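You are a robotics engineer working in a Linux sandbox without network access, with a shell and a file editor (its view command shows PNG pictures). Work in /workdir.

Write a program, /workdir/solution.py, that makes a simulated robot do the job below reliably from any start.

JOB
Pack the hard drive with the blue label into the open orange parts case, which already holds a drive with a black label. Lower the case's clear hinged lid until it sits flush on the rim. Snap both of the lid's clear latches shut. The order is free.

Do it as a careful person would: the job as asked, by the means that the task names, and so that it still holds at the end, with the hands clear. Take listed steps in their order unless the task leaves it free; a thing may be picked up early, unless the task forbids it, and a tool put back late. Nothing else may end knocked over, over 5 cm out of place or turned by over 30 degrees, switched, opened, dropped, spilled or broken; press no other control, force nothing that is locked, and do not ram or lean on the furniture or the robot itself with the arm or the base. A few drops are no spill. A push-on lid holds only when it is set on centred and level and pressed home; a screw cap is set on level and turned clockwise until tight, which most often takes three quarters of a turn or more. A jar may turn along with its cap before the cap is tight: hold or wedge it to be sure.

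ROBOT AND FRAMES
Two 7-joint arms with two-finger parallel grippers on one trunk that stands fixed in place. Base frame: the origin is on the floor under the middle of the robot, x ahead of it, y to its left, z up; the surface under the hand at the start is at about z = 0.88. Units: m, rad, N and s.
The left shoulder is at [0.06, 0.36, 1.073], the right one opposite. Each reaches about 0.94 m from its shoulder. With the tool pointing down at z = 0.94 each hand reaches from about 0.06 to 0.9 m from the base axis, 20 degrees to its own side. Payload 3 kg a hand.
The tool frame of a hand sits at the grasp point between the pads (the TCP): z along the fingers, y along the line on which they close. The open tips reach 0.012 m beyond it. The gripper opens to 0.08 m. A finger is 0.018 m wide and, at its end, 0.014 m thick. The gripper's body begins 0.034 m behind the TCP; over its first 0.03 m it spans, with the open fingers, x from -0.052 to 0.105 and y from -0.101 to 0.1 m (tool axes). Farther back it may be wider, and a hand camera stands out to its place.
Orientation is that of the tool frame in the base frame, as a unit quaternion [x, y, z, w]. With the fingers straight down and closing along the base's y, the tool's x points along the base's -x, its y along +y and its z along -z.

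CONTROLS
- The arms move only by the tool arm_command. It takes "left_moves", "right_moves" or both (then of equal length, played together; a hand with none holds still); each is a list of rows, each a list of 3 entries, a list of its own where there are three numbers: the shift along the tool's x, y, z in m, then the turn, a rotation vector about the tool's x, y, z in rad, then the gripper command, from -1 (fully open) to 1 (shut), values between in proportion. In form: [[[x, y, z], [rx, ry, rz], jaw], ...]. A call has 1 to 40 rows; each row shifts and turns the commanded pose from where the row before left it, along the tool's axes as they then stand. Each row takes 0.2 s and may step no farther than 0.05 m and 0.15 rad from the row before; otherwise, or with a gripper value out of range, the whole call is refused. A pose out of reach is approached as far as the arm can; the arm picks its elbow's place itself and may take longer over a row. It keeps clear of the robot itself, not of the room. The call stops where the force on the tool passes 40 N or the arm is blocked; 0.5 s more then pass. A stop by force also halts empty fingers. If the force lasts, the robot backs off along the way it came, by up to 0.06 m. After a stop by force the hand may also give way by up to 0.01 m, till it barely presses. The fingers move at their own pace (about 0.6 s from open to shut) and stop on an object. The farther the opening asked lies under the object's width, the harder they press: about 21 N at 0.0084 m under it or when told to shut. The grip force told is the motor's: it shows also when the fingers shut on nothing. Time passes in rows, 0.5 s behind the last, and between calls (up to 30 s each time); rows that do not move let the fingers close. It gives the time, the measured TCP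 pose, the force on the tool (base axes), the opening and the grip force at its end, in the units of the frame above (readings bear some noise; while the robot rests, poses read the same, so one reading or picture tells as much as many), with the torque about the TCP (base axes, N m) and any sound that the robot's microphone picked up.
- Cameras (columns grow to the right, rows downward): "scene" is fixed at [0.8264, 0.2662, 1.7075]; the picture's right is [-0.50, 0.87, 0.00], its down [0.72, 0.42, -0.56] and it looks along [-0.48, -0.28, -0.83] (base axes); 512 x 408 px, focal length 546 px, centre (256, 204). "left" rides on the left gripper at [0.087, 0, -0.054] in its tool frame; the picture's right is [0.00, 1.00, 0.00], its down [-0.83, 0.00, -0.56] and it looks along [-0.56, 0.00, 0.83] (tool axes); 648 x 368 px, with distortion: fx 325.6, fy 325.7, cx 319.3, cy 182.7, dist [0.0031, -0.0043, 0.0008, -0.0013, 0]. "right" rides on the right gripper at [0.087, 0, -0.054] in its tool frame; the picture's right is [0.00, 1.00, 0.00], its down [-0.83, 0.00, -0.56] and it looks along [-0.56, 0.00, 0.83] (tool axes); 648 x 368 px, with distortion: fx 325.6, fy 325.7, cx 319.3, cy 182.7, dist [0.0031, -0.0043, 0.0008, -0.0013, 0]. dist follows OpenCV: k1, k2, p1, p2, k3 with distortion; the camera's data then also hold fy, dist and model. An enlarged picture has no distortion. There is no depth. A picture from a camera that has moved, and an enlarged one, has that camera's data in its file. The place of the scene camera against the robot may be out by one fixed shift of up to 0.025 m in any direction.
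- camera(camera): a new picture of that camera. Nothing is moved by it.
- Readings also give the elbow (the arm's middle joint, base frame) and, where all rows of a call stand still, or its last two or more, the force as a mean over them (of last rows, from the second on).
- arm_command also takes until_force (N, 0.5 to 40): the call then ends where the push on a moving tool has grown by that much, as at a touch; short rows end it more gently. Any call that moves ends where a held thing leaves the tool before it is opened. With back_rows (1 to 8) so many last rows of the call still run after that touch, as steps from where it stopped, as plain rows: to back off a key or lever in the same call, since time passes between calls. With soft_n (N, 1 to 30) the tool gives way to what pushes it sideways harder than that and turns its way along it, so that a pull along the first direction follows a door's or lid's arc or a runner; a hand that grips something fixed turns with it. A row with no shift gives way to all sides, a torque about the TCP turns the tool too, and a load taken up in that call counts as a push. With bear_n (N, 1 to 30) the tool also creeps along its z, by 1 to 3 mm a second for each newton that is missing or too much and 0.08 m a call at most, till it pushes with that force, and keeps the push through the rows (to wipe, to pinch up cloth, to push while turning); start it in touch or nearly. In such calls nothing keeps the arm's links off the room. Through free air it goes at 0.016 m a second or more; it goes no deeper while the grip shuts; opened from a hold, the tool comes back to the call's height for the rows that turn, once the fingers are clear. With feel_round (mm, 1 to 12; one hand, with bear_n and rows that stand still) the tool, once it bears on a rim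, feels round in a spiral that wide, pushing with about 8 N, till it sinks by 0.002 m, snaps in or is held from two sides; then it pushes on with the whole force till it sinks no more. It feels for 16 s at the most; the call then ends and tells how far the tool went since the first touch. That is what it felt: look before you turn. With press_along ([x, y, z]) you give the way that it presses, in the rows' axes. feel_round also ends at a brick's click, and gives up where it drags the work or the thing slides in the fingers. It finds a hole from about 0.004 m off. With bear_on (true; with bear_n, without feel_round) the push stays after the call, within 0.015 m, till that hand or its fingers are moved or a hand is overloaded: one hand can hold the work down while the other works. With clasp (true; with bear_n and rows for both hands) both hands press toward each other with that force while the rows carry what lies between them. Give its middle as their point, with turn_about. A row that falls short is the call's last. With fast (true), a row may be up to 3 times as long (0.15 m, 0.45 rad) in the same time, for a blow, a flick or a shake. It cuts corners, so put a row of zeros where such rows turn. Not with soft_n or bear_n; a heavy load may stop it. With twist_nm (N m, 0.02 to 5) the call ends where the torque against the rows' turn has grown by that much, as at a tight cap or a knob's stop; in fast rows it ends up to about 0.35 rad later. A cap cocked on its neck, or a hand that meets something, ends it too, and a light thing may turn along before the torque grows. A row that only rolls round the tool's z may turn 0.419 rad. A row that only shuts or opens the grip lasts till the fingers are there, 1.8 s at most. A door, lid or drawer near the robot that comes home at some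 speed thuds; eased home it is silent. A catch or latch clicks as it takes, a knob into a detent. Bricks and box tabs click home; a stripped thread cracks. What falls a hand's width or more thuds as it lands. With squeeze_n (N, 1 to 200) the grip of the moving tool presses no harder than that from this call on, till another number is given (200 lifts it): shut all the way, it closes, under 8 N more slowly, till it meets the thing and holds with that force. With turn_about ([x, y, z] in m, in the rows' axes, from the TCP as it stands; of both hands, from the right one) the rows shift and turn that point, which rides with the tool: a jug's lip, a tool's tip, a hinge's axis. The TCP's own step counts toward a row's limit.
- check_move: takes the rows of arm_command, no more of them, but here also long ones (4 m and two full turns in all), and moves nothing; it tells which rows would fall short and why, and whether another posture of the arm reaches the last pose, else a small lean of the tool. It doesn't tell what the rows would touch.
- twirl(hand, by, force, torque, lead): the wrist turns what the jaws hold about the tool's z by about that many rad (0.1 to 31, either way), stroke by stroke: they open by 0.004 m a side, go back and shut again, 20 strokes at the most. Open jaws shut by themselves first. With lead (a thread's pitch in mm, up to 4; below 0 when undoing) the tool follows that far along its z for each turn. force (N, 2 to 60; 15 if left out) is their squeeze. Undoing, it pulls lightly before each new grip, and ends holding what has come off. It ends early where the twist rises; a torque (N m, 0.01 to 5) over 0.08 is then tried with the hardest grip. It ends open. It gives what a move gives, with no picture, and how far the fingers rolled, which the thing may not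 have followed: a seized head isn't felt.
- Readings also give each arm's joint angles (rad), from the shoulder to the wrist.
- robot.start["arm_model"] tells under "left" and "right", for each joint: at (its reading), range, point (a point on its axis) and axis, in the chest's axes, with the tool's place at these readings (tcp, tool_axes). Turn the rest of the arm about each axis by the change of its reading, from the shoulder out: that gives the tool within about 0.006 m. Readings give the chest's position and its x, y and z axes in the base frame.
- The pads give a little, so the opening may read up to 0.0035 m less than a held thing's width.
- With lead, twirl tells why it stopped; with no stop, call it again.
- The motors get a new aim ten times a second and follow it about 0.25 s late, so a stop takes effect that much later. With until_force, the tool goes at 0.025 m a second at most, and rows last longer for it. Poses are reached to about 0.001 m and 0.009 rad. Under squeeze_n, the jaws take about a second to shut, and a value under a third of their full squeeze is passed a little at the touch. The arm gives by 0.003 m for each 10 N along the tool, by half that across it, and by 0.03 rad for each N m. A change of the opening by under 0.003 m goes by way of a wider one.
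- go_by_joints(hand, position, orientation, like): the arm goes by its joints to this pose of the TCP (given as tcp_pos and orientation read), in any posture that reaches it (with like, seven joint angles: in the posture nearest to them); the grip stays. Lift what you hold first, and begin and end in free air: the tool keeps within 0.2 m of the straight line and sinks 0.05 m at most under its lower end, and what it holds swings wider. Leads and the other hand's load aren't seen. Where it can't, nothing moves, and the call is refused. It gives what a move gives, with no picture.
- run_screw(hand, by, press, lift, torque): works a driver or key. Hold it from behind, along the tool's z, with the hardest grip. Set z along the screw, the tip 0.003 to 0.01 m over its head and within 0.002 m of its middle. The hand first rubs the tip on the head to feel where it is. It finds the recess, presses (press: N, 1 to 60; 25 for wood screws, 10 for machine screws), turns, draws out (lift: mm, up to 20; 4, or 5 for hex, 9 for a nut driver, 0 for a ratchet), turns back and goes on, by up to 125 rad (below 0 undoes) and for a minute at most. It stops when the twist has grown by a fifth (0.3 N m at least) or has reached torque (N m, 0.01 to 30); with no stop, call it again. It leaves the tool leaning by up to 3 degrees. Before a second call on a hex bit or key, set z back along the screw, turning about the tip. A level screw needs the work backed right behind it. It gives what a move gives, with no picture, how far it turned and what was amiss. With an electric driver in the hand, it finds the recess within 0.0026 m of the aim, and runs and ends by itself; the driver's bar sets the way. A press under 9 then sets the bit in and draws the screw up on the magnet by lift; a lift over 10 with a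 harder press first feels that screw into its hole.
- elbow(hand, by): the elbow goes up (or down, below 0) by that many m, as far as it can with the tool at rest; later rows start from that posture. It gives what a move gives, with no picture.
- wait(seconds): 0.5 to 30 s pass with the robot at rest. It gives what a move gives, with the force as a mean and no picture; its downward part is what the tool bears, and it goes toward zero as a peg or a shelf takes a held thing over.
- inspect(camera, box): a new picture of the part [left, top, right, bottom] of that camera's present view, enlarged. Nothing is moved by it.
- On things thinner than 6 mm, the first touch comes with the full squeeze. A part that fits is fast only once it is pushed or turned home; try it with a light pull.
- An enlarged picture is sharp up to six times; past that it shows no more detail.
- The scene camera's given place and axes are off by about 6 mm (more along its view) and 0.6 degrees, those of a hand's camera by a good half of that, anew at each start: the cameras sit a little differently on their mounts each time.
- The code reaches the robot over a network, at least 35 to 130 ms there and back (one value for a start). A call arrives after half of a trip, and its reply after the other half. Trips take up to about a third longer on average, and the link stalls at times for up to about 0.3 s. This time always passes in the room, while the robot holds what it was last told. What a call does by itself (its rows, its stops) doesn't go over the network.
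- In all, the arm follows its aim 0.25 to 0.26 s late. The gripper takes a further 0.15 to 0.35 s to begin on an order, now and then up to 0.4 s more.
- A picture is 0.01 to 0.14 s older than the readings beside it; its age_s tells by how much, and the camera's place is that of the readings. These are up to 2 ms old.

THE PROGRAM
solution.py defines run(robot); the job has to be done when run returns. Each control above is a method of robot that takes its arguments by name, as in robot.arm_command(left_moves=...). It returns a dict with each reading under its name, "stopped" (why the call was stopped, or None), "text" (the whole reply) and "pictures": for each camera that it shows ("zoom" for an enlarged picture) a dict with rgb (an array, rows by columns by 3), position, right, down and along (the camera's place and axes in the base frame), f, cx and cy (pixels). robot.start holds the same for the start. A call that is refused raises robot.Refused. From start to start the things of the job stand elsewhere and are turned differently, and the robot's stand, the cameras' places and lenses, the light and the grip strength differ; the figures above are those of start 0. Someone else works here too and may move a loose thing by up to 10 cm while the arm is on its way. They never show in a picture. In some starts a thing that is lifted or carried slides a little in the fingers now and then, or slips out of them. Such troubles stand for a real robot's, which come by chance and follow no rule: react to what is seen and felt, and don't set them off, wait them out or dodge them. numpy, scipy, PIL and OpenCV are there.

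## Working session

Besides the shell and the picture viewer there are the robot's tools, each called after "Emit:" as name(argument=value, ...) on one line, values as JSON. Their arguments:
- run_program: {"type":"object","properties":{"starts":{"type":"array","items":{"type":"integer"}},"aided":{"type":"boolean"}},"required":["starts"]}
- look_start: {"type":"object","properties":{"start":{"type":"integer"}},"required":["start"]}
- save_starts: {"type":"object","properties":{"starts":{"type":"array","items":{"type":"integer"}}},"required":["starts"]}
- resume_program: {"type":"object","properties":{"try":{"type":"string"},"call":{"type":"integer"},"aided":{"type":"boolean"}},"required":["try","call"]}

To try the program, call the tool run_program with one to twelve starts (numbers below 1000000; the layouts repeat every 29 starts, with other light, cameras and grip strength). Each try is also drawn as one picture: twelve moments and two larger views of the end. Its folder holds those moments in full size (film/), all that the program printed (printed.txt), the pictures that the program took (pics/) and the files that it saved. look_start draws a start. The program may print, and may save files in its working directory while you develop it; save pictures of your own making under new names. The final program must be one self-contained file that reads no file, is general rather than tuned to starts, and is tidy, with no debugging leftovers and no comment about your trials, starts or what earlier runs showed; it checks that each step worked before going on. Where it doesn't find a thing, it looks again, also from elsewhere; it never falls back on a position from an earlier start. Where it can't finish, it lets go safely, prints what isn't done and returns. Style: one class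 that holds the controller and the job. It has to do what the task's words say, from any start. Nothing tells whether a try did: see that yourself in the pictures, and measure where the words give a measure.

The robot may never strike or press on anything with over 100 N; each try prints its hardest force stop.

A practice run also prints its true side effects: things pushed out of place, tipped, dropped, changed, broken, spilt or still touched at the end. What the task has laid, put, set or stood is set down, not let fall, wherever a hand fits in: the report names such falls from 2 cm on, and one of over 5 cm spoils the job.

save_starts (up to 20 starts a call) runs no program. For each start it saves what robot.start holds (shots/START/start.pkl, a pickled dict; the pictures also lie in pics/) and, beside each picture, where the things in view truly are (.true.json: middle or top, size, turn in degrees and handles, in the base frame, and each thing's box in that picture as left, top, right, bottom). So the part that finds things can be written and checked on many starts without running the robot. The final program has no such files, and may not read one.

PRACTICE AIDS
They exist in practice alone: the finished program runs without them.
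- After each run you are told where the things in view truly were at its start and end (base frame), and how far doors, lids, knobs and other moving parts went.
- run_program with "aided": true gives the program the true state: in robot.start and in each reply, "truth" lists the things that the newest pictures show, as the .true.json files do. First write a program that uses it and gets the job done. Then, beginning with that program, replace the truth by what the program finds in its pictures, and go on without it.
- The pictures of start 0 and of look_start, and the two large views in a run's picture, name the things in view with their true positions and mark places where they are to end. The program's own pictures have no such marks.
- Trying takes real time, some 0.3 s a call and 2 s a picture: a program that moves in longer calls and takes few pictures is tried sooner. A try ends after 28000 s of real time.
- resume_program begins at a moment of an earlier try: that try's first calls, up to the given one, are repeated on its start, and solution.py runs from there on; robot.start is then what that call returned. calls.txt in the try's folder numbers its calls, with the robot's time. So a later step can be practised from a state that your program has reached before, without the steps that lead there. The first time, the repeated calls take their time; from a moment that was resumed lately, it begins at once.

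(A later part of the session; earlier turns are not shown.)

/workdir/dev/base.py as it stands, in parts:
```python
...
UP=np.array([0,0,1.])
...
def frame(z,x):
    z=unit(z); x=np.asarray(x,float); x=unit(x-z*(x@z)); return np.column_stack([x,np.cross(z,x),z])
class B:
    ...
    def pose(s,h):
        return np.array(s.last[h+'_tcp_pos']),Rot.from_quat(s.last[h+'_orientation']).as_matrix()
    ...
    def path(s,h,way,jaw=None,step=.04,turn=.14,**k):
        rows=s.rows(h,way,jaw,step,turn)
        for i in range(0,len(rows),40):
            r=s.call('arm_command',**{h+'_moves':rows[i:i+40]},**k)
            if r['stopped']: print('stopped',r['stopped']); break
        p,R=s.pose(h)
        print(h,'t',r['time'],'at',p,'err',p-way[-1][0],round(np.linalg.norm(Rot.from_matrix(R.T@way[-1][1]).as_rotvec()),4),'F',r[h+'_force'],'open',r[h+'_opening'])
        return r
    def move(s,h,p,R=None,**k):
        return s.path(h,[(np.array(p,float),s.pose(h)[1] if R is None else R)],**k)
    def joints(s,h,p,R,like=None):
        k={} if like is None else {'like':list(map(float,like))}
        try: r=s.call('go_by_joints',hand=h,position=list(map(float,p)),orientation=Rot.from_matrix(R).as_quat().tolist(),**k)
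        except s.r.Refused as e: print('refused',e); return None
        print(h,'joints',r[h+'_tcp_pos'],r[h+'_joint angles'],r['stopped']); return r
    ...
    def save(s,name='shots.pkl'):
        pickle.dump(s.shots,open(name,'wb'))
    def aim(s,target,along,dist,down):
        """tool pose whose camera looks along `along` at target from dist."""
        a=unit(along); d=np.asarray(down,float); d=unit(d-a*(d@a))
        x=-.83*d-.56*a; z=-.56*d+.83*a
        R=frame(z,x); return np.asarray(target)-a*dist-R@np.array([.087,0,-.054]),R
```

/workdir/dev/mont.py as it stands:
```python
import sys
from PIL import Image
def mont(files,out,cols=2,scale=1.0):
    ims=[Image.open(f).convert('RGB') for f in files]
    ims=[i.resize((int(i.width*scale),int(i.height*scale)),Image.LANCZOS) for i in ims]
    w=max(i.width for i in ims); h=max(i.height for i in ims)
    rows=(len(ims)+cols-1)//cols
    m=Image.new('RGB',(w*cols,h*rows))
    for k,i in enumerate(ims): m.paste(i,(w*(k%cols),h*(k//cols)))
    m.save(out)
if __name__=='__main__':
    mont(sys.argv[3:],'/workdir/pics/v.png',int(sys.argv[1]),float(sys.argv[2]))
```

Emit:
run_program(starts=[0], aided=true)

```text
start 0: the program ran to its end; ended at 22 s after 19 calls; force stops 0; side effects: none; picture: runs/005_start0/film.png
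truly, at the start (base frame, m): hard drive middle [0.442, -0.004, 0.885], turned 4.0 degrees; orange parts case top [0.586, 0.138, 0.883], turned -84.0 degrees; parts case lid middle [0.647, 0.144, 0.988], turned to 92.0 degrees (shut 0.0, open 92.0); left case latch middle [0.642, 0.204, 1.064], turned to 80.0 degrees (shut 0.0, open 80.0); right case latch middle [0.655, 0.083, 1.064], turned to 80.0 degrees (shut 0.0, open 80.0); hard drive middle [0.582, 0.174, 0.889], turned -84.0 degrees; parts case middle [0.584, 0.138, 0.903], turned -84.0 degrees; precision screwdriver middle [0.53, 0.521, 0.891], turned -93.0 degrees; board fragment middle [0.7, 0.25, 0.884], turned -90.0 degrees; precision screwdriver middle [0.531, 0.547, 0.891], turned -93.0 degrees; disk eraser switch middle [0.807, 0.206, 0.974], turned to -22.0 degrees (shut -22.0, open 22.0); screwdriver tray middle [0.532, 0.559, 0.9], turned -93.0 degrees; precision screwdriver middle [0.533, 0.573, 0.891], turned -93.0 degrees; monitor socket middle [0.77, 0.285, 0.886], turned -23.0 degrees; plastic offcut middle [0.627, 0.601, 0.922], turned -145.0 degrees; board fragment middle [0.667, 0.557, 0.896], turned 131.0 degrees
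truly, at the end (base frame, m): hard drive middle [0.59, 0.103, 0.897], turned 6.0 degrees; orange parts case top [0.587, 0.138, 0.883], turned -84.0 degrees; parts case lid middle [0.648, 0.145, 0.988], turned to 92.0 degrees (shut 0.0, open 92.0); left case latch middle [0.643, 0.205, 1.064], turned to 80.0 degrees (shut 0.0, open 80.0); right case latch middle [0.656, 0.083, 1.064], turned to 80.0 degrees (shut 0.0, open 80.0); parts case middle [0.584, 0.138, 0.903], turned -84.0 degrees; hard drive middle [0.583, 0.174, 0.889], turned -84.0 degrees; flex offcut middle [0.689, 0.03, 0.888], turned 44.0 degrees; board fragment middle [0.7, 0.25, 0.884], turned -90.0 degrees; disk eraser switch middle [0.807, 0.206, 0.974], turned to -22.0 degrees (shut -22.0, open 22.0); monitor socket middle [0.77, 0.285, 0.886], turned -23.0 degrees; disk eraser drawer middle [0.861, 0.14, 0.909], slid to 0.0 (shut 0.0, open 0.125); lithium cell middle [0.685, -0.18, 0.889], turned -90.0 degrees; test button middle [0.801, -0.116, 0.909], slid to -0.0 (shut 0.0, open 0.003); cell tester spring contact middle [0.88, -0.037, 0.944], slid to -0.0 (shut 0.0, open 0.011); lithium cell middle [0.719, -0.18, 0.889], turned -90.0 degrees
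truly, parts that move: parts case lid turns from 0 (shut) to 92 (open) degrees: 92 at the start, 92 to 92 on the way, 92 at the end; left case latch turns from 0 (shut) to 80 (open) degrees: 80 at the start, 80 to 80 on the way, 80 at the end; right case latch turns from 0 (shut) to 80 (open) degrees: 80 at the start, 80 to 80 on the way, 80 at the end; disk eraser switch turns from -22 (shut) to 22 (open) degrees: -22 at the start, -22 to -22 on the way, -22 at the end; test button slides from 0 (shut) to 3 (open) mm: -0 at the start, -0 to -0 on the way, -0 at the end; disk eraser drawer slides from 0 (shut) to 125 (open) mm: 0 at the start, 0 to 0 on the way, 0 at the end; cell tester spring contact slides from 0 (shut) to 11 (open) mm: -0 at the start, -0 to -0 on the way, -0 at the end
 [0.0, 0.4, -0.4]
right_mean force: [0.11, 0.04, -0.04]
right_wrist_torque: [0.02, 0.01, 0.03]
right_opening: 0.0696
right_grip_force: 20.9
right_joint angles: [0.565, 0.188, 0.195, 2.351, -0.063, 0.6, 0.737]
right_elbow: [0.1692, -0.2744, 1.3662]
right joints allow a turn about the tool's z of: [1.396, -5.061]
chest position: [-0.0, 0.0, 1.073]
chest axes: [[1.0, 0.0, 0.0], [0.0, 1.0, 0.0], [0.0, 0.0, 1.0]]
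right t 10.7 at [ 0.4312 -0.0045  0.9702] err [-0.0008  0.0002  0.0002] 0.0083 F [0.3, 0.1, -0.7] open 0.0696
right t 12.7 at [0.5807 0.1024 0.9647] err [ 0.001   0.0003 -0.0003] 0.0106 F [-0.3, 0.2, -0.1] open 0.0696
stopped stopped in row 2 (right hand): the force on the tool changed by as much as was asked; the commanded pose now lies on the row's line, as far along as the tool got
right t 16.1 at [0.5803 0.1021 0.9073] err [ 0.0006 -0.      0.0133] 0.0021 F [0.3, 0.1, 0.5] open 0.0696
    hard drive [0.59, 0.103, 0.898] 6.0 0 [0.893, 0.903] None
    parts case [0.584, 0.138, 0.903] -84.0 0 [0.88, 0.927] None
    hard drive [0.583, 0.174, 0.889] -84.0 0 [0.884, 0.893] None
['time: 16.1', 'left_tcp_pos: [0.4509, 0.4502, 1.2509]']
stopped stopped in row 1 (right hand): the force on the tool changed by as much as was asked; the commanded pose now lies on the row's line, as far along as the tool got
right t 17.3 at [0.5804 0.102  0.9073] err [ 0.0007 -0.0001  0.0133] 0.0021 F [-0.8, -0.7, 1.2] open 0.0696
    hard drive [0.59, 0.103, 0.898] 6.0 0 [0.893, 0.903] None
    parts case [0.584, 0.138, 0.903] -84.0 0 [0.88, 0.927] None
    hard drive [0.583, 0.174, 0.889] -84.0 0 [0.884, 0.893] None
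['time: 17.3', 'left_tcp_pos: [0.4508, 0.4502, 1.2509]']
stopped stopped in row 1 (right hand): the force on the tool changed by as much as was asked; the commanded pose now lies on the row's line, as far along as the tool got
right t 18.4 at [0.5803 0.1022 0.9073] err [0.0006 0.0001 0.0133] 0.0021 F [0.6, -0.5, 0.7] open 0.0696
    hard drive [0.59, 0.103, 0.898] 6.0 0 [0.893, 0.903] None
    parts case [0.584, 0.138, 0.903] -84.0 0 [0.88, 0.927] None
    hard drive [0.583, 0.174, 0.889] -84.0 0 [0.884, 0.893] None
['time: 18.4', 'left_tcp_pos: [0.4508, 0.4502, 1.2509]']
right t 21.3 at [0.5797 0.1022 1.0294] err [-0.      0.0001 -0.0006] 0.0072 F [0.1, -0.4, -0.9] open 0.0757
    hard drive [0.59, 0.103, 0.897] 6.0 3 [0.89, 0.904] None
    parts case [0.584, 0.138, 0.903] -84.0 0 [0.88, 0.927] None
    hard drive [0.583, 0.174, 0.889] -84.0 0 [0.884, 0.893] None
```

```bash
cd /workdir; head -8 runs/005_start0/printed.txt; ls runs/005_start0/pics/*.png; python3 dev/mont.py 2 1 $(ls runs/005_start0/pics/*right.png | sed -n '2p;3p;5p;8p')
```

```text
left t 1.4 at [0.4507 0.4506 1.2511] err [0.0007 0.0006 0.0011] 0.0045 F [0.4, -0.3, -0.5] open 0.0799
right t 3.9 at [ 0.4321 -0.0043  0.9406] err [0.0001 0.0004 0.0006] 0.0055 F [-0.3, 0.5, 0.3] open 0.0802
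stopped stopped in row 2 (right hand): the force on the tool changed by as much as was asked; the commanded pose now lies on the row's line, as far along as the tool got
right t 7.0 at [ 0.432  -0.0054  0.8924] err [-0.     -0.0007  0.0074] 0.005 F [0.4, -0.2, 0.1] open 0.0802
touch z 0.8924
right t 7.9 at [ 0.4319 -0.0039  0.8935] err [-0.0001  0.0008  0.    ] 0.0088 F [0.0, 0.2, 0.1] open 0.0802
time: 9.6
left_tcp_pos: [0.4508, 0.4502, 1.2509]
runs/005_start0/pics/000_left.png
runs/005_start0/pics/000_right.png
runs/005_start0/pics/000_scene.png
runs/005_start0/pics/003_right.png
runs/005_start0/pics/009_right.png
runs/005_start0/pics/012_right.png
runs/005_start0/pics/014_right.png
runs/005_start0/pics/016_right.png
runs/005_start0/pics/019_right.png
runs/005_start0/pics/022_right.png
```

View /workdir/pics/v.png

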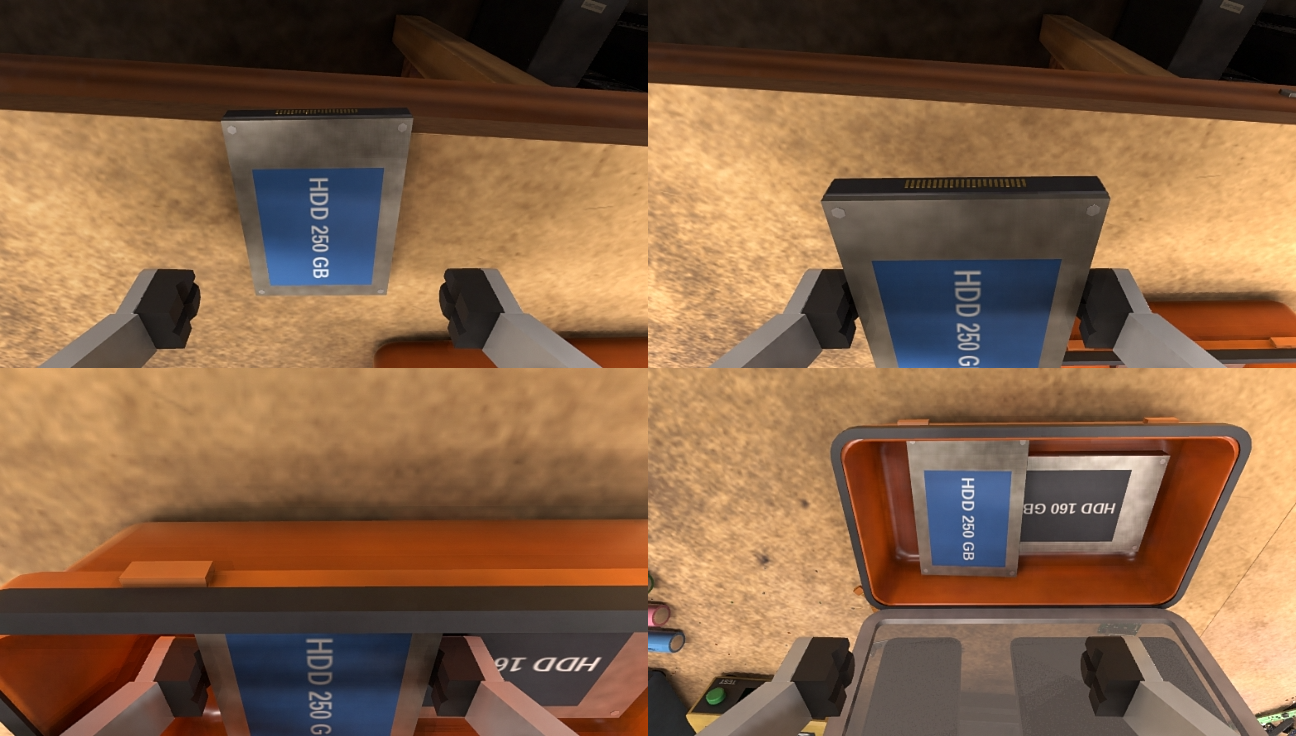

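```bash
cd /workdir; cat >> dev/base.py <<'E'
def tr(robot,cam='scene',names=('hard drive','parts case','parts case lid','left case latch','right case latch')):
    r=robot.camera(camera=cam); out=[]
    for t in r['truth'] if isinstance(r['truth'],list) else r['truth']['things']:
        if t['name'] in names: out.append(f"{t['name'][:14]} {t['now']}" if 'now' in t else f"{t['name']} {t.get('centre')} {t.get('yaw')} {t.get('tilt')}")
    print('   T',r['time'],'; '.join(out))
E
cat > dev/e4.py <<'E'
def run(robot):
    b=B(robot)
    c=np.array([.586,.138,.88]); yaw=np.radians(-84)
    u=np.array([np.cos(yaw),np.sin(yaw),0]); v=np.cross(UP,u)
    p,R=b.aim(c+[0,0,.085]+v*.0,-u,.36,UP)
    b.joints('right',p,R)
    H=c+v*.0585+UP*.05
    def tip(a,r=.108,off=.017):
        a=np.radians(a); return H+r*(-v*np.cos(a)+UP*np.sin(a))+off*(v*np.sin(a)+UP*np.cos(a))
    R=frame(-UP*np.cos(.35)-v*np.sin(.35),-v)
    b.move('left',tip(100)+UP*.08-R[:,2]*.004,R,jaw=1)
    b.move('left',tip(100)-R[:,2]*.004,R)
    for a0,a1 in [(100,90),(90,80),(80,70),(70,55),(55,40),(40,20)]:
        b.path('left',[(tip(a)-R[:,2]*.004,R) for a in np.linspace(a0,a1,5)[1:]])
        tr(robot,'right')
    robot.wait(seconds=2); tr(robot,'right')
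E
cat dev/base.py dev/e4.py > solution.py
```

```text
(no output)
```

Emit:
run_program(starts=[0], aided=true)

```text
start 0: the program crashed; ended at 9 s after 5 calls; force stops 0; side effects: none; picture: runs/006_start0/film.png
truly, at the start (base frame, m): hard drive middle [0.442, -0.004, 0.885], turned 4.0 degrees; orange parts case top [0.586, 0.138, 0.883], turned -84.0 degrees; parts case lid middle [0.647, 0.144, 0.988], turned to 92.0 degrees (shut 0.0, open 92.0); left case latch middle [0.642, 0.204, 1.064], turned to 80.0 degrees (shut 0.0, open 80.0); right case latch middle [0.655, 0.083, 1.064], turned to 80.0 degrees (shut 0.0, open 80.0); hard drive middle [0.582, 0.174, 0.889], turned -84.0 degrees; parts case middle [0.584, 0.138, 0.903], turned -84.0 degrees; precision screwdriver middle [0.53, 0.521, 0.891], turned -93.0 degrees; board fragment middle [0.7, 0.25, 0.884], turned -90.0 degrees; precision screwdriver middle [0.531, 0.547, 0.891], turned -93.0 degrees; disk eraser switch middle [0.807, 0.206, 0.974], turned to -22.0 degrees (shut -22.0, open 22.0); screwdriver tray middle [0.532, 0.559, 0.9], turned -93.0 degrees; precision screwdriver middle [0.533, 0.573, 0.891], turned -93.0 degrees; monitor socket middle [0.77, 0.285, 0.886], turned -23.0 degrees; plastic offcut middle [0.627, 0.601, 0.922], turned -145.0 degrees; board fragment middle [0.667, 0.557, 0.896], turned 131.0 degrees
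truly, at the end (base frame, m): hard drive middle [0.442, -0.004, 0.885], turned 4.0 degrees; orange parts case top [0.586, 0.138, 0.883], turned -84.0 degrees; parts case lid middle [0.646, 0.144, 0.988], turned to 90.6 degrees (shut 0.0, open 92.0); left case latch middle [0.639, 0.204, 1.064], turned to 80.0 degrees (shut 0.0, open 80.0); right case latch middle [0.652, 0.082, 1.064], turned to 80.0 degrees (shut 0.0, open 80.0); lithium cell middle [0.685, -0.18, 0.889], turned -90.0 degrees; parts case middle [0.584, 0.138, 0.903], turned -84.0 degrees; lithium cell middle [0.719, -0.18, 0.889], turned -90.0 degrees; disk eraser switch middle [0.807, 0.206, 0.974], turned to -22.0 degrees (shut -22.0, open 22.0); hard drive middle [0.582, 0.174, 0.889], turned -84.0 degrees; erase button middle [0.811, 0.076, 0.977], slid to -0.0 (shut 0.0, open 0.003); lithium cell middle [0.753, -0.18, 0.889], turned -90.0 degrees; board fragment middle [0.7, 0.25, 0.884], turned -90.0 degrees; flex offcut middle [0.689, 0.03, 0.888], turned 44.0 degrees; steel bracket middle [0.745, 0.039, 0.884], turned 111.0 degrees; test button middle [0.801, -0.116, 0.909], slid to -0.0 (shut 0.0, open 0.003)
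truly, parts that move: parts case lid turns from 0 (shut) to 92 (open) degrees: 92 at the start, 90.6 to 92 on the way, 90.6 at the end; left case latch turns from 0 (shut) to 80 (open) degrees: 80 at the start, 80 to 80 on the way, 80 at the end; right case latch turns from 0 (shut) to 80 (open) degrees: 80 at the start, 80 to 80 on the way, 80 at the end; disk eraser switch turns from -22 (shut) to 22 (open) degrees: -22 at the start, -22 to -22 on the way, -22 at the end; test button slides from 0 (shut) to 3 (open) mm: -0 at the start, -0 to -0 on the way, -0 at the end; erase button slides from 0 (shut) to 3 (open) mm: -0 at the start, -0 to -0 on the way, -0 at the end; preheater dial turns from 0 (shut) to 120 (open) degrees: 0 at the start, 0 to 0 on the way, 0 at the end; cell tester spring contact slides from 0 (shut) to 11 (open) mm: -0 at the start, -0 to -0 on the way, -0 at the end
right joints [0.6138, -0.1269, 1.0069] [-1.012, 0.801, 1.347, 2.11, 0.302, 0.716, -1.705] None
left t 6.0 at [0.681  0.1477 1.1188] err [ 0.0002 -0.0003  0.0016] 0.0019 F [0.2, -0.3, -0.3] open 0.0001
left t 7.3 at [0.6812 0.1495 1.0362] err [ 0.0004  0.0015 -0.001 ] 0.0011 F [0.3, -0.4, 0.2] open 0.0001
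left t 8.7 at [0.662  0.1452 1.0409] err [-0.0005 -0.0008 -0.0009] 0.0022 F [-0.6, -0.2, -0.2] open 0.0001
Traceback (most recent call last):
  File "solution.py", line 72, in run
    tr(robot,'right')
    ~~^^^^^^^^^^^^^^^
  File "solution.py", line 57, in tr
    print('   T',r['time'],'; '.join(out))
                 ~^^^^^^^^
KeyError: 'time'
```

```bash
cd /workdir; sed -i "s/print('   T',r\['time'\],/print('   T',/" dev/base.py; cat dev/base.py dev/e4.py > solution.py
```

```text
(no output)
```

Emit:
run_program(starts=[0], aided=true)

```text
start 0: the program ran to its end; ended at 20 s after 17 calls; force stops 0; side effects: none; picture: runs/007_start0/film.png
truly, at the start (base frame, m): hard drive middle [0.442, -0.004, 0.885], turned 4.0 degrees; orange parts case top [0.586, 0.138, 0.883], turned -84.0 degrees; parts case lid middle [0.647, 0.144, 0.988], turned to 92.0 degrees (shut 0.0, open 92.0); left case latch middle [0.642, 0.204, 1.064], turned to 80.0 degrees (shut 0.0, open 80.0); right case latch middle [0.655, 0.083, 1.064], turned to 80.0 degrees (shut 0.0, open 80.0); hard drive middle [0.582, 0.174, 0.889], turned -84.0 degrees; parts case middle [0.584, 0.138, 0.903], turned -84.0 degrees; precision screwdriver middle [0.53, 0.521, 0.891], turned -93.0 degrees; board fragment middle [0.7, 0.25, 0.884], turned -90.0 degrees; precision screwdriver middle [0.531, 0.547, 0.891], turned -93.0 degrees; disk eraser switch middle [0.807, 0.206, 0.974], turned to -22.0 degrees (shut -22.0, open 22.0); screwdriver tray middle [0.532, 0.559, 0.9], turned -93.0 degrees; precision screwdriver middle [0.533, 0.573, 0.891], turned -93.0 degrees; monitor socket middle [0.77, 0.285, 0.886], turned -23.0 degrees; plastic offcut middle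 [0.627, 0.601, 0.922], turned -145.0 degrees; board fragment middle [0.667, 0.557, 0.896], turned 131.0 degrees
truly, at the end (base frame, m): hard drive middle [0.442, -0.004, 0.885], turned 4.0 degrees; orange parts case top [0.586, 0.138, 0.883], turned -84.0 degrees; parts case lid middle [0.586, 0.138, 0.932], turned to -0.0 degrees (shut 0.0, open 92.0); left case latch middle [0.504, 0.19, 0.93], turned to 79.9 degrees (shut 0.0, open 80.0); right case latch middle [0.517, 0.069, 0.93], turned to 79.9 degrees (shut 0.0, open 80.0); parts case middle [0.584, 0.138, 0.903], turned -84.0 degrees; hard drive middle [0.582, 0.174, 0.889], turned -84.0 degrees; lithium cell middle [0.685, -0.18, 0.889], turned -90.0 degrees; lithium cell middle [0.719, -0.18, 0.889], turned -90.0 degrees; lithium cell middle [0.753, -0.18, 0.889], turned -90.0 degrees; flex offcut middle [0.689, 0.03, 0.888], turned 44.0 degrees; test button middle [0.801, -0.116, 0.909], slid to -0.0 (shut 0.0, open 0.003); board fragment middle [0.7, 0.25, 0.884], turned -90.0 degrees; router board middle [0.71, -0.31, 0.887], turned -90.0 degrees; steel bracket middle [0.745, 0.039, 0.884], turned 111.0 degrees; disk eraser switch middle [0.807, 0.206, 0.974], turned to -22.0 degrees (shut -22.0, open 22.0)
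truly, parts that move: parts case lid turns from 0 (shut) to 92 (open) degrees: 92 at the start, -0 to 92 on the way, -0 at the end; left case latch turns from 0 (shut) to 80 (open) degrees: 80 at the start, 79.9 to 80 on the way, 79.9 at the end; right case latch turns from 0 (shut) to 80 (open) degrees: 80 at the start, 79.9 to 80 on the way, 79.9 at the end; disk eraser switch turns from -22 (shut) to 22 (open) degrees: -22 at the start, -22 to -22 on the way, -22 at the end; test button slides from 0 (shut) to 3 (open) mm: -0 at the start, -0 to -0 on the way, -0 at the end; erase button slides from 0 (shut) to 3 (open) mm: -0 at the start, -0 to -0 on the way, -0 at the end; preheater dial turns from 0 (shut) to 120 (open) degrees: 0 at the start, 0 to 0 on the way, 0 at the end; cell tester spring contact slides from 0 (shut) to 11 (open) mm: -0 at the start, -0 to -0 on the way, -0 at the end
right joints [0.6138, -0.1269, 1.0069] [-1.012, 0.801, 1.347, 2.11, 0.302, 0.716, -1.705] None
left t 6.0 at [0.681  0.1477 1.1188] err [ 0.0002 -0.0003  0.0016] 0.0019 F [0.2, -0.3, -0.3] open 0.0001
left t 7.3 at [0.6812 0.1495 1.0362] err [ 0.0004  0.0015 -0.001 ] 0.0011 F [0.3, -0.4, 0.2] open 0.0001
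left t 8.7 at [0.662  0.1452 1.0409] err [-0.0005 -0.0008 -0.0009] 0.0022 F [-0.6, -0.2, -0.2] open 0.0001
   T hard drive [0.442, -0.004, 0.885] 4.0 0; parts case lid 90.6; left case latc 80.0; right case lat 80.0; parts case [0.584, 0.138, 0.903] -84.0 0; hard drive [0.582, 0.174, 0.889] -84.0 0
left t 10.3 at [0.6437 0.1445 1.0438] err [0.0002 0.0005 0.0007] 0.0022 F [0.1, -0.8, 0.1] open 0.0001
   T hard drive [0.442, -0.004, 0.885] 4.0 0; parts case lid 80.7; left case latc 80.0; right case lat 80.0; parts case [0.584, 0.138, 0.903] -84.0 0; hard drive [0.582, 0.174, 0.889] -84.0 0
left t 11.9 at [0.6247 0.1412 1.0407] err [ 0.     -0.0009 -0.0004] 0.0011 F [0.1, -0.8, -0.5] open 0.0001
   T hard drive [0.442, -0.004, 0.885] 4.0 0; parts case lid 70.0; left case latc 80.0; right case lat 80.0; parts case [0.584, 0.138, 0.903] -84.0 0; hard drive [0.582, 0.174, 0.889] -84.0 0
left t 13.5 at [0.5969 0.139  1.0322] err [-0.0009 -0.0002  0.0002] 0.0011 F [-0.3, 0.0, -0.4] open 0.0001
   T hard drive [0.442, -0.004, 0.885] 4.0 0; parts case lid 55.0; left case latc 80.0; right case lat 80.0; parts case [0.584, 0.138, 0.903] -84.0 0; hard drive [0.582, 0.174, 0.889] -84.0 0
left t 15.1 at [0.5741 0.1367 1.0165] err [-0.     -0.0001  0.0003] 0.0072 F [-0.7, -0.1, 0.0] open 0.0001
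   T hard drive [0.442, -0.004, 0.885] 4.0 0; parts case lid 40.9; left case latc 80.0; right case lat 80.0; parts case [0.584, 0.138, 0.903] -84.0 0; hard drive [0.582, 0.174, 0.889] -84.0 0
left t 16.7 at [0.5505 0.1349 0.9867] err [0.0001 0.0006 0.    ] 0.0011 F [0.5, -0.2, 0.8] open 0.0001
   T hard drive [0.442, -0.004, 0.885] 4.0 0; parts case lid -0.0; left case latc 79.9; right case lat 79.9; parts case [0.584, 0.138, 0.903] -84.0 0; hard drive [0.582, 0.174, 0.889] -84.0 0
   T hard drive [0.442, -0.004, 0.885] 4.0 0; parts case lid -0.0; left case latc 79.9; right case lat 79.9; parts case [0.584, 0.138, 0.903] -84.0 0; hard drive [0.582, 0.174, 0.889] -84.0 0
```

```bash
cd /workdir; cat runs/007_start0/calls.txt | tail -8; cat >> dev/base.py <<'E'
def extra(r):
    known=('time','left_','right_','chest','left joints','right joints')
    x=[l for l in r['text'].split('\n') if not l.startswith(known)]
    if x: print('   X',x)
E
cat > dev/e5.py <<'E'
def run(robot):
    b=B(robot); b.jaw['left']=1
    extra(robot.start); print(robot.start.keys())
    c=np.array([.586,.138,.88]); yaw=np.radians(-84)
    u=np.array([np.cos(yaw),np.sin(yaw),0]); v=np.cross(UP,u)
    al=np.radians(25)
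    R=frame(-UP*np.cos(al)+v*np.sin(al),-v)
    P=c-v*.0605+UP*.052+u*.061
    off=R@np.array([-.009,0,.012])*0+R[:,2]*.012
    def tip(a,r=.019,o=.008):
        a=np.radians(a); return P+r*(-v*np.sin(a)-UP*np.cos(a))+o*(-v*np.cos(a)+UP*np.sin(a))-off
    b.move('left',b.pose('left')[0]+UP*.05)
    b.move('left',tip(90)+UP*.04,R)
    b.move('left',tip(90),R)
    for a in [70,50,35,25,20,15,10,5,0,-5,-10]:
        r=b.move('left',tip(a),R); extra(r); r=robot.wait(seconds=.5); print('    mean',r['left_force']); tr(robot,'right',('parts case','parts case lid','right case latch'))
E
cat dev/base.py dev/e5.py > solution.py
```

```text
10 13.5 s arm_command
11 13.6 s camera
12 15.1 s arm_command
13 15.2 s camera
14 16.7 s arm_command
15 16.8 s camera
16 19.5 s wait
17 19.6 s camera
```

Emit:
resume_program(try="007_start0", call=14, aided=true)

```text
start 0: the program ran to its end; ended at 44 s after 36 calls; force stops 0; side effects: orange latch right is still touched; picture: runs/008_start0/film.png
truly, at the start (base frame, m): hard drive middle [0.442, -0.004, 0.885], turned 4.0 degrees; orange parts case top [0.586, 0.138, 0.883], turned -84.0 degrees; parts case lid middle [0.647, 0.144, 0.988], turned to 92.0 degrees (shut 0.0, open 92.0); left case latch middle [0.642, 0.204, 1.064], turned to 80.0 degrees (shut 0.0, open 80.0); right case latch middle [0.655, 0.083, 1.064], turned to 80.0 degrees (shut 0.0, open 80.0); hard drive middle [0.582, 0.174, 0.889], turned -84.0 degrees; parts case middle [0.584, 0.138, 0.903], turned -84.0 degrees; precision screwdriver middle [0.53, 0.521, 0.891], turned -93.0 degrees; board fragment middle [0.7, 0.25, 0.884], turned -90.0 degrees; precision screwdriver middle [0.531, 0.547, 0.891], turned -93.0 degrees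; disk eraser switch middle [0.807, 0.206, 0.974], turned to -22.0 degrees (shut -22.0, open 22.0); screwdriver tray middle [0.532, 0.559, 0.9], turned -93.0 degrees; precision screwdriver middle [0.533, 0.573, 0.891], turned -93.0 degrees; monitor socket middle [0.77, 0.285, 0.886], turned -23.0 degrees; plastic offcut middle [0.627, 0.601, 0.922], turned -145.0 degrees; board fragment middle [0.667, 0.557, 0.896], turned 131.0 degrees
truly, at the end (base frame, m): hard drive middle [0.442, -0.004, 0.885], turned 4.0 degrees; orange parts case top [0.591, 0.139, 0.883], turned -82.0 degrees; parts case lid middle [0.591, 0.139, 0.932], turned to -0.0 degrees (shut 0.0, open 92.0); left case latch middle [0.508, 0.188, 0.93], turned to 79.8 degrees (shut 0.0, open 80.0); right case latch middle [0.538, 0.069, 0.917], turned to -0.0 degrees (shut 0.0, open 80.0); parts case middle [0.589, 0.139, 0.903], turned -82.0 degrees; hard drive middle [0.586, 0.175, 0.889], turned -82.0 degrees; lithium cell middle [0.685, -0.18, 0.889], turned -90.0 degrees; lithium cell middle [0.719, -0.18, 0.889], turned -90.0 degrees; flex offcut middle [0.689, 0.03, 0.888], turned 44.0 degrees; lithium cell middle [0.753, -0.18, 0.889], turned -90.0 degrees; test button middle [0.801, -0.116, 0.909], slid to -0.0 (shut 0.0, open 0.003); steel bracket middle [0.745, 0.039, 0.884], turned 111.0 degrees; router board middle [0.71, -0.31, 0.887], turned -90.0 degrees; board fragment middle [0.7, 0.25, 0.884], turned -90.0 degrees; cell tester middle [0.87, -0.07, 0.912], turned -90.0 degrees
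truly, parts that move: parts case lid turns from 0 (shut) to 92 (open) degrees: 92 at the start, -0 to 92 on the way, -0 at the end; left case latch turns from 0 (shut) to 80 (open) degrees: 80 at the start, 79.8 to 80 on the way, 79.8 at the end; right case latch turns from 0 (shut) to 80 (open) degrees: 80 at the start, -0 to 80 on the way, -0 at the end; disk eraser switch turns from -22 (shut) to 22 (open) degrees: -22 at the start, -22 to -22 on the way, -22 at the end; test button slides from 0 (shut) to 3 (open) mm: -0 at the start, -0 to -0 on the way, -0 at the end; erase button slides from 0 (shut) to 3 (open) mm: -0 at the start, -0 to -0 on the way, -0 at the end; preheater dial turns from 0 (shut) to 120 (open) degrees: 0 at the start, 0 to 0 on the way, 0 at the end; cell tester spring contact slides from 0 (shut) to 11 (open) mm: -0 at the start, -0 to -0 on the way, -0 at the end
.001  -0.0007] 0.0052 F [-0.2, -0.6, -0.1] open 0.0001
left t 21.5 at [0.5076 0.0686 0.9444] err [0.0009 0.0003 0.0005] 0.0052 F [0.9, 0.2, -0.1] open 0.0001
    mean [0.7, -0.4, -0.2]
   T parts case lid -0.0; right case lat 79.8; parts case [0.584, 0.138, 0.903] -84.0 0
left t 23.6 at [0.5072 0.0688 0.9373] err [-0.0004  0.0004  0.0005] 0.0082 F [-0.2, 1.2, 0.0] open 0.0001
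    mean [-0.3, 0.3, -0.1]
   T parts case lid -0.0; right case lat 65.1; parts case [0.584, 0.138, 0.903] -84.0 0
left t 25.7 at [0.51   0.0687 0.9319] err [ 0.0002  0.     -0.    ] 0.0058 F [-0.2, 0.2, 0.3] open 0.0001
    mean [-0.9, -0.5, -0.1]
   T parts case lid -0.0; right case lat 33.1; parts case [0.584, 0.138, 0.903] -84.0 0
left t 27.9 at [0.5116 0.0696 0.9286] err [-0.0004  0.0007 -0.0004] 0.0052 F [0.4, 0.8, 0.3] open 0.0001
    mean [0.0, 0.6, -0.2]
   T parts case lid -0.0; right case lat 18.7; parts case [0.584, 0.138, 0.903] -84.0 0
left t 30.0 at [0.5132 0.0684 0.9276] err [-0.     -0.0006 -0.0002] 0.0087 F [0.3, -0.2, 0.7] open 0.0001
   X ['heard: click']
    mean [1.1, -0.2, 0.1]
   T parts case lid -0.0; right case lat 0.1; parts case [0.584, 0.138, 0.903] -84.0 0
left t 32.1 at [0.5147 0.0685 0.9264] err [ 0.0001 -0.0007 -0.0002] 0.009 F [0.3, -0.5, -0.7] open 0.0001
    mean [-0.9, 0.1, 0.6]
   T parts case lid -0.0; right case lat 0.1; parts case [0.584, 0.138, 0.903] -84.0 0
left t 34.3 at [0.5163 0.0696 0.9264] err [0.0003 0.0003 0.0008] 0.0052 F [-1.1, -0.2, 0.3] open 0.0001
    mean [-0.4, -0.7, 0.5]
   T parts case lid -0.0; right case lat -0.0; parts case [0.584, 0.138, 0.903] -84.0 0
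left t 36.4 at [0.5181 0.0695 0.9244] err [ 0.0005  0.     -0.0002] 0.0037 F [-0.1, 0.1, 0.7] open 0.0001
    mean [-0.8, -1.0, 0.4]
   T parts case lid -0.0; right case lat -0.0; parts case [0.585, 0.138, 0.903] -83.0 0
left t 38.5 at [0.5183 0.0699 0.9237] err [-0.0009  0.0003 -0.0002] 0.0043 F [-0.4, -0.7, 0.2] open 0.0001
    mean [0.0, -0.8, -0.3]
   T parts case lid -0.0; right case lat -0.0; parts case [0.585, 0.138, 0.903] -83.0 0
left t 40.7 at [0.5209 0.0696 0.9227] err [ 0.     -0.0002 -0.0006] 0.0043 F [-1.7, 0.4, 1.1] open 0.0001
    mean [-1.2, 0.9, -0.5]
   T parts case lid -0.0; right case lat -0.0; parts case [0.587, 0.138, 0.903] -83.0 0
left t 42.8 at [0.5229 0.0699 0.9231] err [ 0.0003 -0.0001  0.0003] 0.0109 F [-1.0, 0.3, -0.2] open 0.0001
    mean [-0.3, -0.7, 0.1]
   T parts case lid -0.0; right case lat -0.0; parts case [0.589, 0.139, 0.903] -82.0 0
```

```bash
cd /workdir; head -5 runs/008_start0/printed.txt; ls runs/008_start0/pics/*.png | tr '\n' ' '; python3 - <<'E'
from PIL import Image
import glob
f=sorted(glob.glob('runs/008_start0/pics/*right.png'))
m=Image.new('RGB',(480*3,400*2))
for k,i in enumerate([0,2,3,4,5,7]):
    m.paste(Image.open(f[i]).crop((260,60,500,260)).rotate(180).resize((480,400),Image.LANCZOS),(480*(k%3),400*(k//3)))
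m.save('pics/v.png')
E
```

```text
   X ['heard: thud']
dict_keys(['stopped', 'text', 'time', 'left_tcp_pos', 'left_orientation', 'left_force', 'left_wrist_torque', 'left_opening', 'left_grip_force', 'left_joint angles', 'left_elbow', 'right_tcp_pos', 'right_orientation', 'right_force', 'right_wrist_torque', 'right_opening', 'right_grip_force', 'right_joint angles', 'right_elbow', "left joints allow a turn about the tool's z of", 'chest position', 'chest axes', 'heard', 'truth', 'pictures', 'arm_model'])
left t 17.7 at [0.5512 0.1341 1.0366] err [ 0.0007 -0.0008 -0.0002] 0.002 F [0.1, -0.3, -0.6] open 0.0001
left t 19.6 at [0.5072 0.0695 0.9912] err [-0.0011  0.001   0.0003] 0.004 F [0.4, -0.2, -0.2] open 0.0001
left t 20.6 at [0.508  0.0675 0.9502] err [-0.0003 -0.001  -0.0007] 0.0052 F [-0.2, -0.6, -0.1] open 0.0001
runs/008_start0/pics/024_right.png runs/008_start0/pics/028_right.png runs/008_start0/pics/031_right.png runs/008_start0/pics/035_right.png runs/008_start0/pics/038_right.png runs/008_start0/pics/041_right.png runs/008_start0/pics/045_right.png runs/008_start0/pics/048_right.png runs/008_start0/pics/052_right.png runs/008_start0/pics/055_right.png runs/008_start0/pics/058_right.png 
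```

View /workdir/pics/v.png

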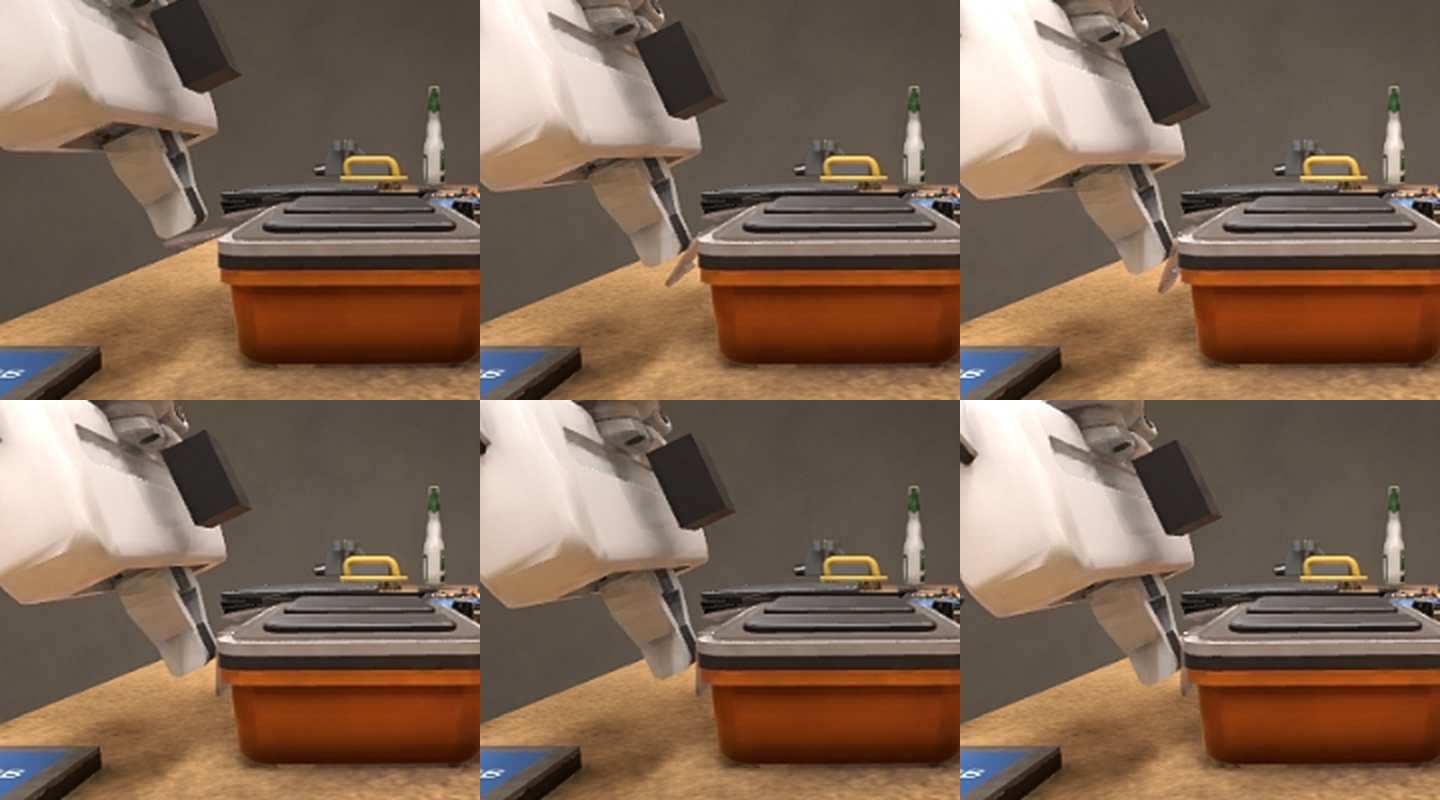

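```bash
cd /workdir; cat > dev/world.py <<'E'
import json,numpy as np
def things(s):
    th=[]
    for c in ['scene','right','left']:
        for t in json.load(open(f'/workdir/shots/{s}/pics/000_{c}.true.json'))['things']:
            t.pop('box',None)
            if t not in th: th.append(t)
    return th
def truth(s):
    th=things(s)
    lid=[t for t in th if t['name']=='parts case lid'][0]
    l=[t for t in th if t['name']=='left case latch'][0]['pivot']; r=[t for t in th if t['name']=='right case latch'][0]['pivot']
    top=[t for t in th if t['name']=='orange parts case']
    u=np.array(r)-l; yaw=np.arctan2(u[1],u[0]); v=np.array([-np.sin(yaw),np.cos(yaw),0])
    c=np.array(lid['pivot'])-v*.0585
    d=[t for t in th if t['name']=='hard drive' and t['foot_top_z'][0]<.882][0]
    return np.array([c[0],c[1],yaw]),np.array([*d['centre'][:2],np.radians(d['yaw'])])
if __name__=='__main__':
  import collections
  N=collections.Counter()
  for s in range(29):
    c,d=truth(s); th=things(s)
    o=[t for t in th if 'size' in t and 'centre' in t and t['name'] not in('parts case','hard drive')]
    for t in o: N[(t['name'],tuple(t['size']))]+=1
    def near(p): 
        q=sorted((round(float(np.hypot(t['centre'][0]-p[0],t['centre'][1]-p[1])),2),t['name'][:12]) for t in o)
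        return q[:2]
    e=[(t['pivot'][:2],t['axis']) for t in th if t['name']=='disk eraser switch']
    print(s,np.round(c[:2],2),round(np.degrees(c[2])),'d',d[:2],'dist %.2f'%np.hypot(*(c-d)[:2]),near(c),near(d),e[0][0] if e else '')
  print(N)
E
python3 dev/world.py; grep -o '"name": "hard drive"[^}]*' shots/27/pics/*.true.json
```

```text
0 [0.59 0.14] -84 d [ 0.442 -0.004] dist 0.20 [(0.16, 'board fragme'), (0.24, 'monitor sock')] [(0.36, 'board fragme'), (0.44, 'monitor sock')] [0.814, 0.206]
1 [0.5  0.17] -55 d [ 0.486 -0.337] dist 0.51 [(0.27, 'flex offcut'), (0.3, 'precision sc')] [(0.23, 'lithium cell'), (0.26, 'lithium cell')] [0.814, 0.156]
2 [0.51 0.19] 47 d [ 0.479 -0.239] dist 0.43 [(0.21, 'flex offcut'), (0.24, 'steel bracke')] [(0.17, 'lithium cell'), (0.2, 'lithium cell')] 
3 [0.46 0.3 ] 81 d [ 0.399 -0.083] dist 0.39 [(0.22, 'precision sc'), (0.26, 'screwdriver ')] [(0.61, 'precision sc'), (0.65, 'screwdriver ')] 
4 [0.51 0.07] 74 d [ 0.565 -0.225] dist 0.30 [(0.2, 'flex offcut'), (0.35, 'lithium cell')] [(0.12, 'lithium cell'), (0.15, 'lithium cell')] 
5 [0.49 0.16] 66 d [ 0.455 -0.247] dist 0.41 [(0.41, 'precision sc'), (0.44, 'precision sc')] [(0.82, 'precision sc'), (0.85, 'precision sc')] 
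6 [0.48 0.04] -173 d [ 0.43  -0.231] dist 0.27 [(0.27, 'board fragme'), (0.27, 'lithium cell')] [(0.21, 'lithium cell'), (0.24, 'lithium cell')] [0.764, 0.206]
7 [0.4  0.17] 130 d [ 0.366 -0.214] dist 0.38 [(0.35, 'precision sc'), (0.42, 'board fragme')] [(0.74, 'precision sc'), (0.78, 'choke coil')] [0.714, 0.206]
8 [0.53 0.14] 136 d [ 0.679 -0.058] dist 0.25 [(0.2, 'flex offcut'), (0.36, 'lithium cell')] [(0.09, 'flex offcut'), (0.12, 'lithium cell')] 
9 [ 0.46 -0.1 ] -169 d [ 0.503 -0.386] dist 0.29 [(0.22, 'flex offcut'), (0.34, 'choke coil')] [(0.15, 'choke coil'), (0.15, 'flex offcut')] 
10 [0.47 0.07] -79 d [ 0.55  -0.361] dist 0.44 [(0.24, 'flex offcut'), (0.26, 'board fragme')] [(0.16, 'router board'), (0.19, 'lithium cell')] [0.814, 0.156]
11 [0.54 0.11] 2 d [ 0.556 -0.213] dist 0.32 [(0.16, 'flex offcut'), (0.35, 'lithium cell')] [(0.08, 'lithium cell'), (0.11, 'lithium cell')] 
12 [0.48 0.17] 126 d [ 0.457 -0.174] dist 0.35 [(0.22, 'flex offcut'), (0.26, 'steel bracke')] [(0.18, 'lithium cell'), (0.21, 'lithium cell')] 
13 [0.5  0.03] 149 d [ 0.518 -0.398] dist 0.43 [(0.29, 'lithium cell'), (0.31, 'lithium cell')] [(0.17, 'flex offcut'), (0.18, 'choke coil')] 
14 [0.43 0.16] 54 d [ 0.431 -0.066] dist 0.23 [(0.18, 'flex offcut'), (0.33, 'lithium cell')] [(0.17, 'lithium cell'), (0.22, 'flex offcut')] 
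15 [0.56 0.26] -94 d [ 0.456 -0.17 ] dist 0.44 [(0.27, 'precision sc')] [(0.69, 'precision sc')] 
16 [ 0.42 -0.12] 13 d [ 0.364 -0.36 ] dist 0.24 [(0.2, 'flex offcut'), (0.25, 'steel bracke')] [(0.41, 'flex offcut'), (0.45, 'steel bracke')] [0.714, 0.156]
17 [ 0.49 -0.05] -83 d [ 0.504 -0.385] dist 0.34 [(0.17, 'flex offcut'), (0.2, 'lithium cell')] [(0.15, 'choke coil'), (0.15, 'flex offcut')] [0.764, 0.206]
18 [0.51 0.3 ] -115 d [ 0.462 -0.252] dist 0.55 [(0.28, 'flex offcut'), (0.46, 'lithium cell')] [(0.25, 'lithium cell'), (0.4, 'flex offcut')] 
19 [0.49 0.03] 127 d [ 0.505 -0.21 ] dist 0.24 [(0.26, 'lithium cell'), (0.27, 'board fragme')] [(0.13, 'lithium cell'), (0.18, 'router board')] [0.764, 0.206]
20 [0.48 0.22] -54 d [ 0.403 -0.072] dist 0.30 [(0.24, 'flex offcut'), (0.28, 'steel bracke')] [(0.26, 'flex offcut'), (0.31, 'steel bracke')] [0.764, 0.206]
21 [0.48 0.14] 71 d [ 0.611 -0.328] dist 0.49 [(0.22, 'flex offcut'), (0.34, 'lithium cell')] [(0.21, 'lithium cell'), (0.23, 'lithium cell')] 
22 [0.5  0.08] 6 d [ 0.499 -0.07 ] dist 0.15 [(0.33, 'lithium cell'), (0.34, 'lithium cell')] [(0.18, 'lithium cell'), (0.2, 'lithium cell')] 
23 [0.47 0.05] -101 d [ 0.492 -0.216] dist 0.26 [(0.31, 'board fragme'), (0.32, 'lithium cell')] [(0.2, 'lithium cell'), (0.23, 'lithium cell')] [0.814, 0.206]
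24 [0.47 0.08] -96 d [ 0.46  -0.122] dist 0.20 [(0.12, 'flex offcut'), (0.17, 'steel bracke')] [(0.14, 'lithium cell'), (0.17, 'lithium cell')] 
25 [0.4  0.22] -91 d [ 0.474 -0.116] dist 0.34 [(0.28, 'flex offcut'), (0.33, 'steel bracke')] [(0.16, 'lithium cell'), (0.2, 'lithium cell')] 
26 [0.48 0.24] 60 d [ 0.531 -0.015] dist 0.26 [(0.24, 'precision sc'), (0.27, 'precision sc')] [(0.49, 'precision sc'), (0.51, 'precision sc')] 
27 [ 0.44 -0.02] 25 d [ 0.392 -0.3  ] dist 0.28 [(0.26, 'lithium cell'), (0.27, 'board fragme')] [(0.21, 'lithium cell'), (0.24, 'lithium cell')] [0.714, 0.156]
28 [0.46 0.25] -99 d [ 0.531 -0.088] dist 0.34 [(0.27, 'precision sc'), (0.28, 'flex offcut')] [(0.16, 'flex offcut'), (0.61, 'precision sc')] 
Counter({('lithium cell', (0.065, 0.018, 0.018)): 46, ('precision screwdriver', (0.013, 0.154, 0.013)): 32, ('flex offcut', (0.034, 0.011, 0.016)): 17, ('screwdriver tray', (0.116, 0.186, 0.04)): 11, ('plastic offcut', (0.022, 0.017, 0.005)): 9, ('steel bracket', (0.023, 0.009, 0.007)): 8, ('board fragment', (0.036, 0.019, 0.009)): 7, ('board fragment', (0.036, 0.032, 0.007)): 7, ('router board', (0.09, 0.06, 0.015)): 7, ('choke coil', (0.014, 0.014, 0.006)): 7, ('flex offcut', (0.038, 0.022, 0.013)): 6, ('monitor socket', (0.031, 0.013, 0.012)): 5, ('cell tester', (0.13, 0.13, 0.064)): 5, ('disk eraser', (0.18, 0.23, 0.13)): 3, ('board preheater', (0.17, 0.17, 0.073)): 2, ('display module', (0.044, 0.052, 0.009)): 2, ('plastic gear', (0.022, 0.021, 0.008)): 2, ('usb socket', (0.014, 0.018, 0.008)): 2, ('choke coil', (0.016, 0.016, 0.007)): 1, ('board fragment', (0.02, 0.022, 0.006)): 1, ('studded fin block', (0.012, 0.012, 0.036)): 1, ('choke coil', (0.012, 0.012, 0.006)): 1, ('sensor strip board', (0.124, 0.012, 0.01)): 1, ('tuner can', (0.022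, 0.019, 0.017)): 1})
shots/27/pics/000_left.true.json:"name": "hard drive", "centre": [0.392, -0.3, 0.885], "size": [0.1, 0.07, 0.01], "yaw": 126.0, "tilt": 0, "foot_top_z": [0.88, 0.889]
shots/27/pics/000_left.true.json:"name": "hard drive", "centre": [0.82, 0.225, 0.885], "size": [0.1, 0.07, 0.01], "yaw": 0.0, "tilt": 0, "foot_top_z": [0.88, 0.889], "box": [304, 181, 354, 237]
shots/27/pics/000_right.true.json:"name": "hard drive", "centre": [0.392, -0.3, 0.885], "size": [0.1, 0.07, 0.01], "yaw": 126.0, "tilt": 0, "foot_top_z": [0.88, 0.889]
shots/27/pics/000_right.true.json:"name": "hard drive", "centre": [0.82, 0.225, 0.885], "size": [0.1, 0.07, 0.01], "yaw": 0.0, "tilt": 0, "foot_top_z": [0.88, 0.889]
shots/27/pics/000_scene.true.json:"name": "hard drive", "centre": [0.392, -0.3, 0.885], "size": [0.1, 0.07, 0.01], "yaw": 126.0, "tilt": 0, "foot_top_z": [0.88, 0.889], "box": [131, 246, 187, 292]
shots/27/pics/000_scene.true.json:"name": "hard drive", "centre": [0.82, 0.225, 0.885], "size": [0.1, 0.07, 0.01], "yaw": 0.0, "tilt": 0, "foot_top_z": [0.88, 0.889]
```

Emit:
look_start(start=27)

```text
time: 0.0
left_tcp_pos: [0.5898, 0.2141, 1.2126]
left_orientation: [0.0, 1.0, 0.0, 0.0]
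left_force: [-0.1, -0.1, 0.4]
left_wrist_torque: [-0.01, 0.0, -0.01]
left_opening: 0.0801
left_grip_force: 0.1
left_joint angles: [0.138, -0.04, 0.129, 1.752, 0.005, 1.429, 0.265]
left_elbow: [0.1268, 0.3383, 1.3885]
right_tcp_pos: [0.6055, -0.296, 1.2845]
right_orientation: [0.0, 1.0, 0.0, 0.0]
right_force: [0.9, -0.5, 1.1]
right_wrist_torque: [0.02, -0.02, 0.03]
right_opening: 0.0799
right_grip_force: 0.0
right_joint angles: [0.082, -0.002, 0.035, 1.52, 0.0, 1.623, 0.117]
right_elbow: [0.1419, -0.3481, 1.3903]
chest position: [-0.0, -0.0001, 1.073]
chest axes: [[1.0, -0.0002, 0.0], [0.0002, 1.0, 0.0], [0.0, 0.0, 1.0]]
pictures: runs/009_start27/pics/000_scene.png, runs/009_start27/pics/000_right.png, runs/009_start27/pics/000_left.png
```

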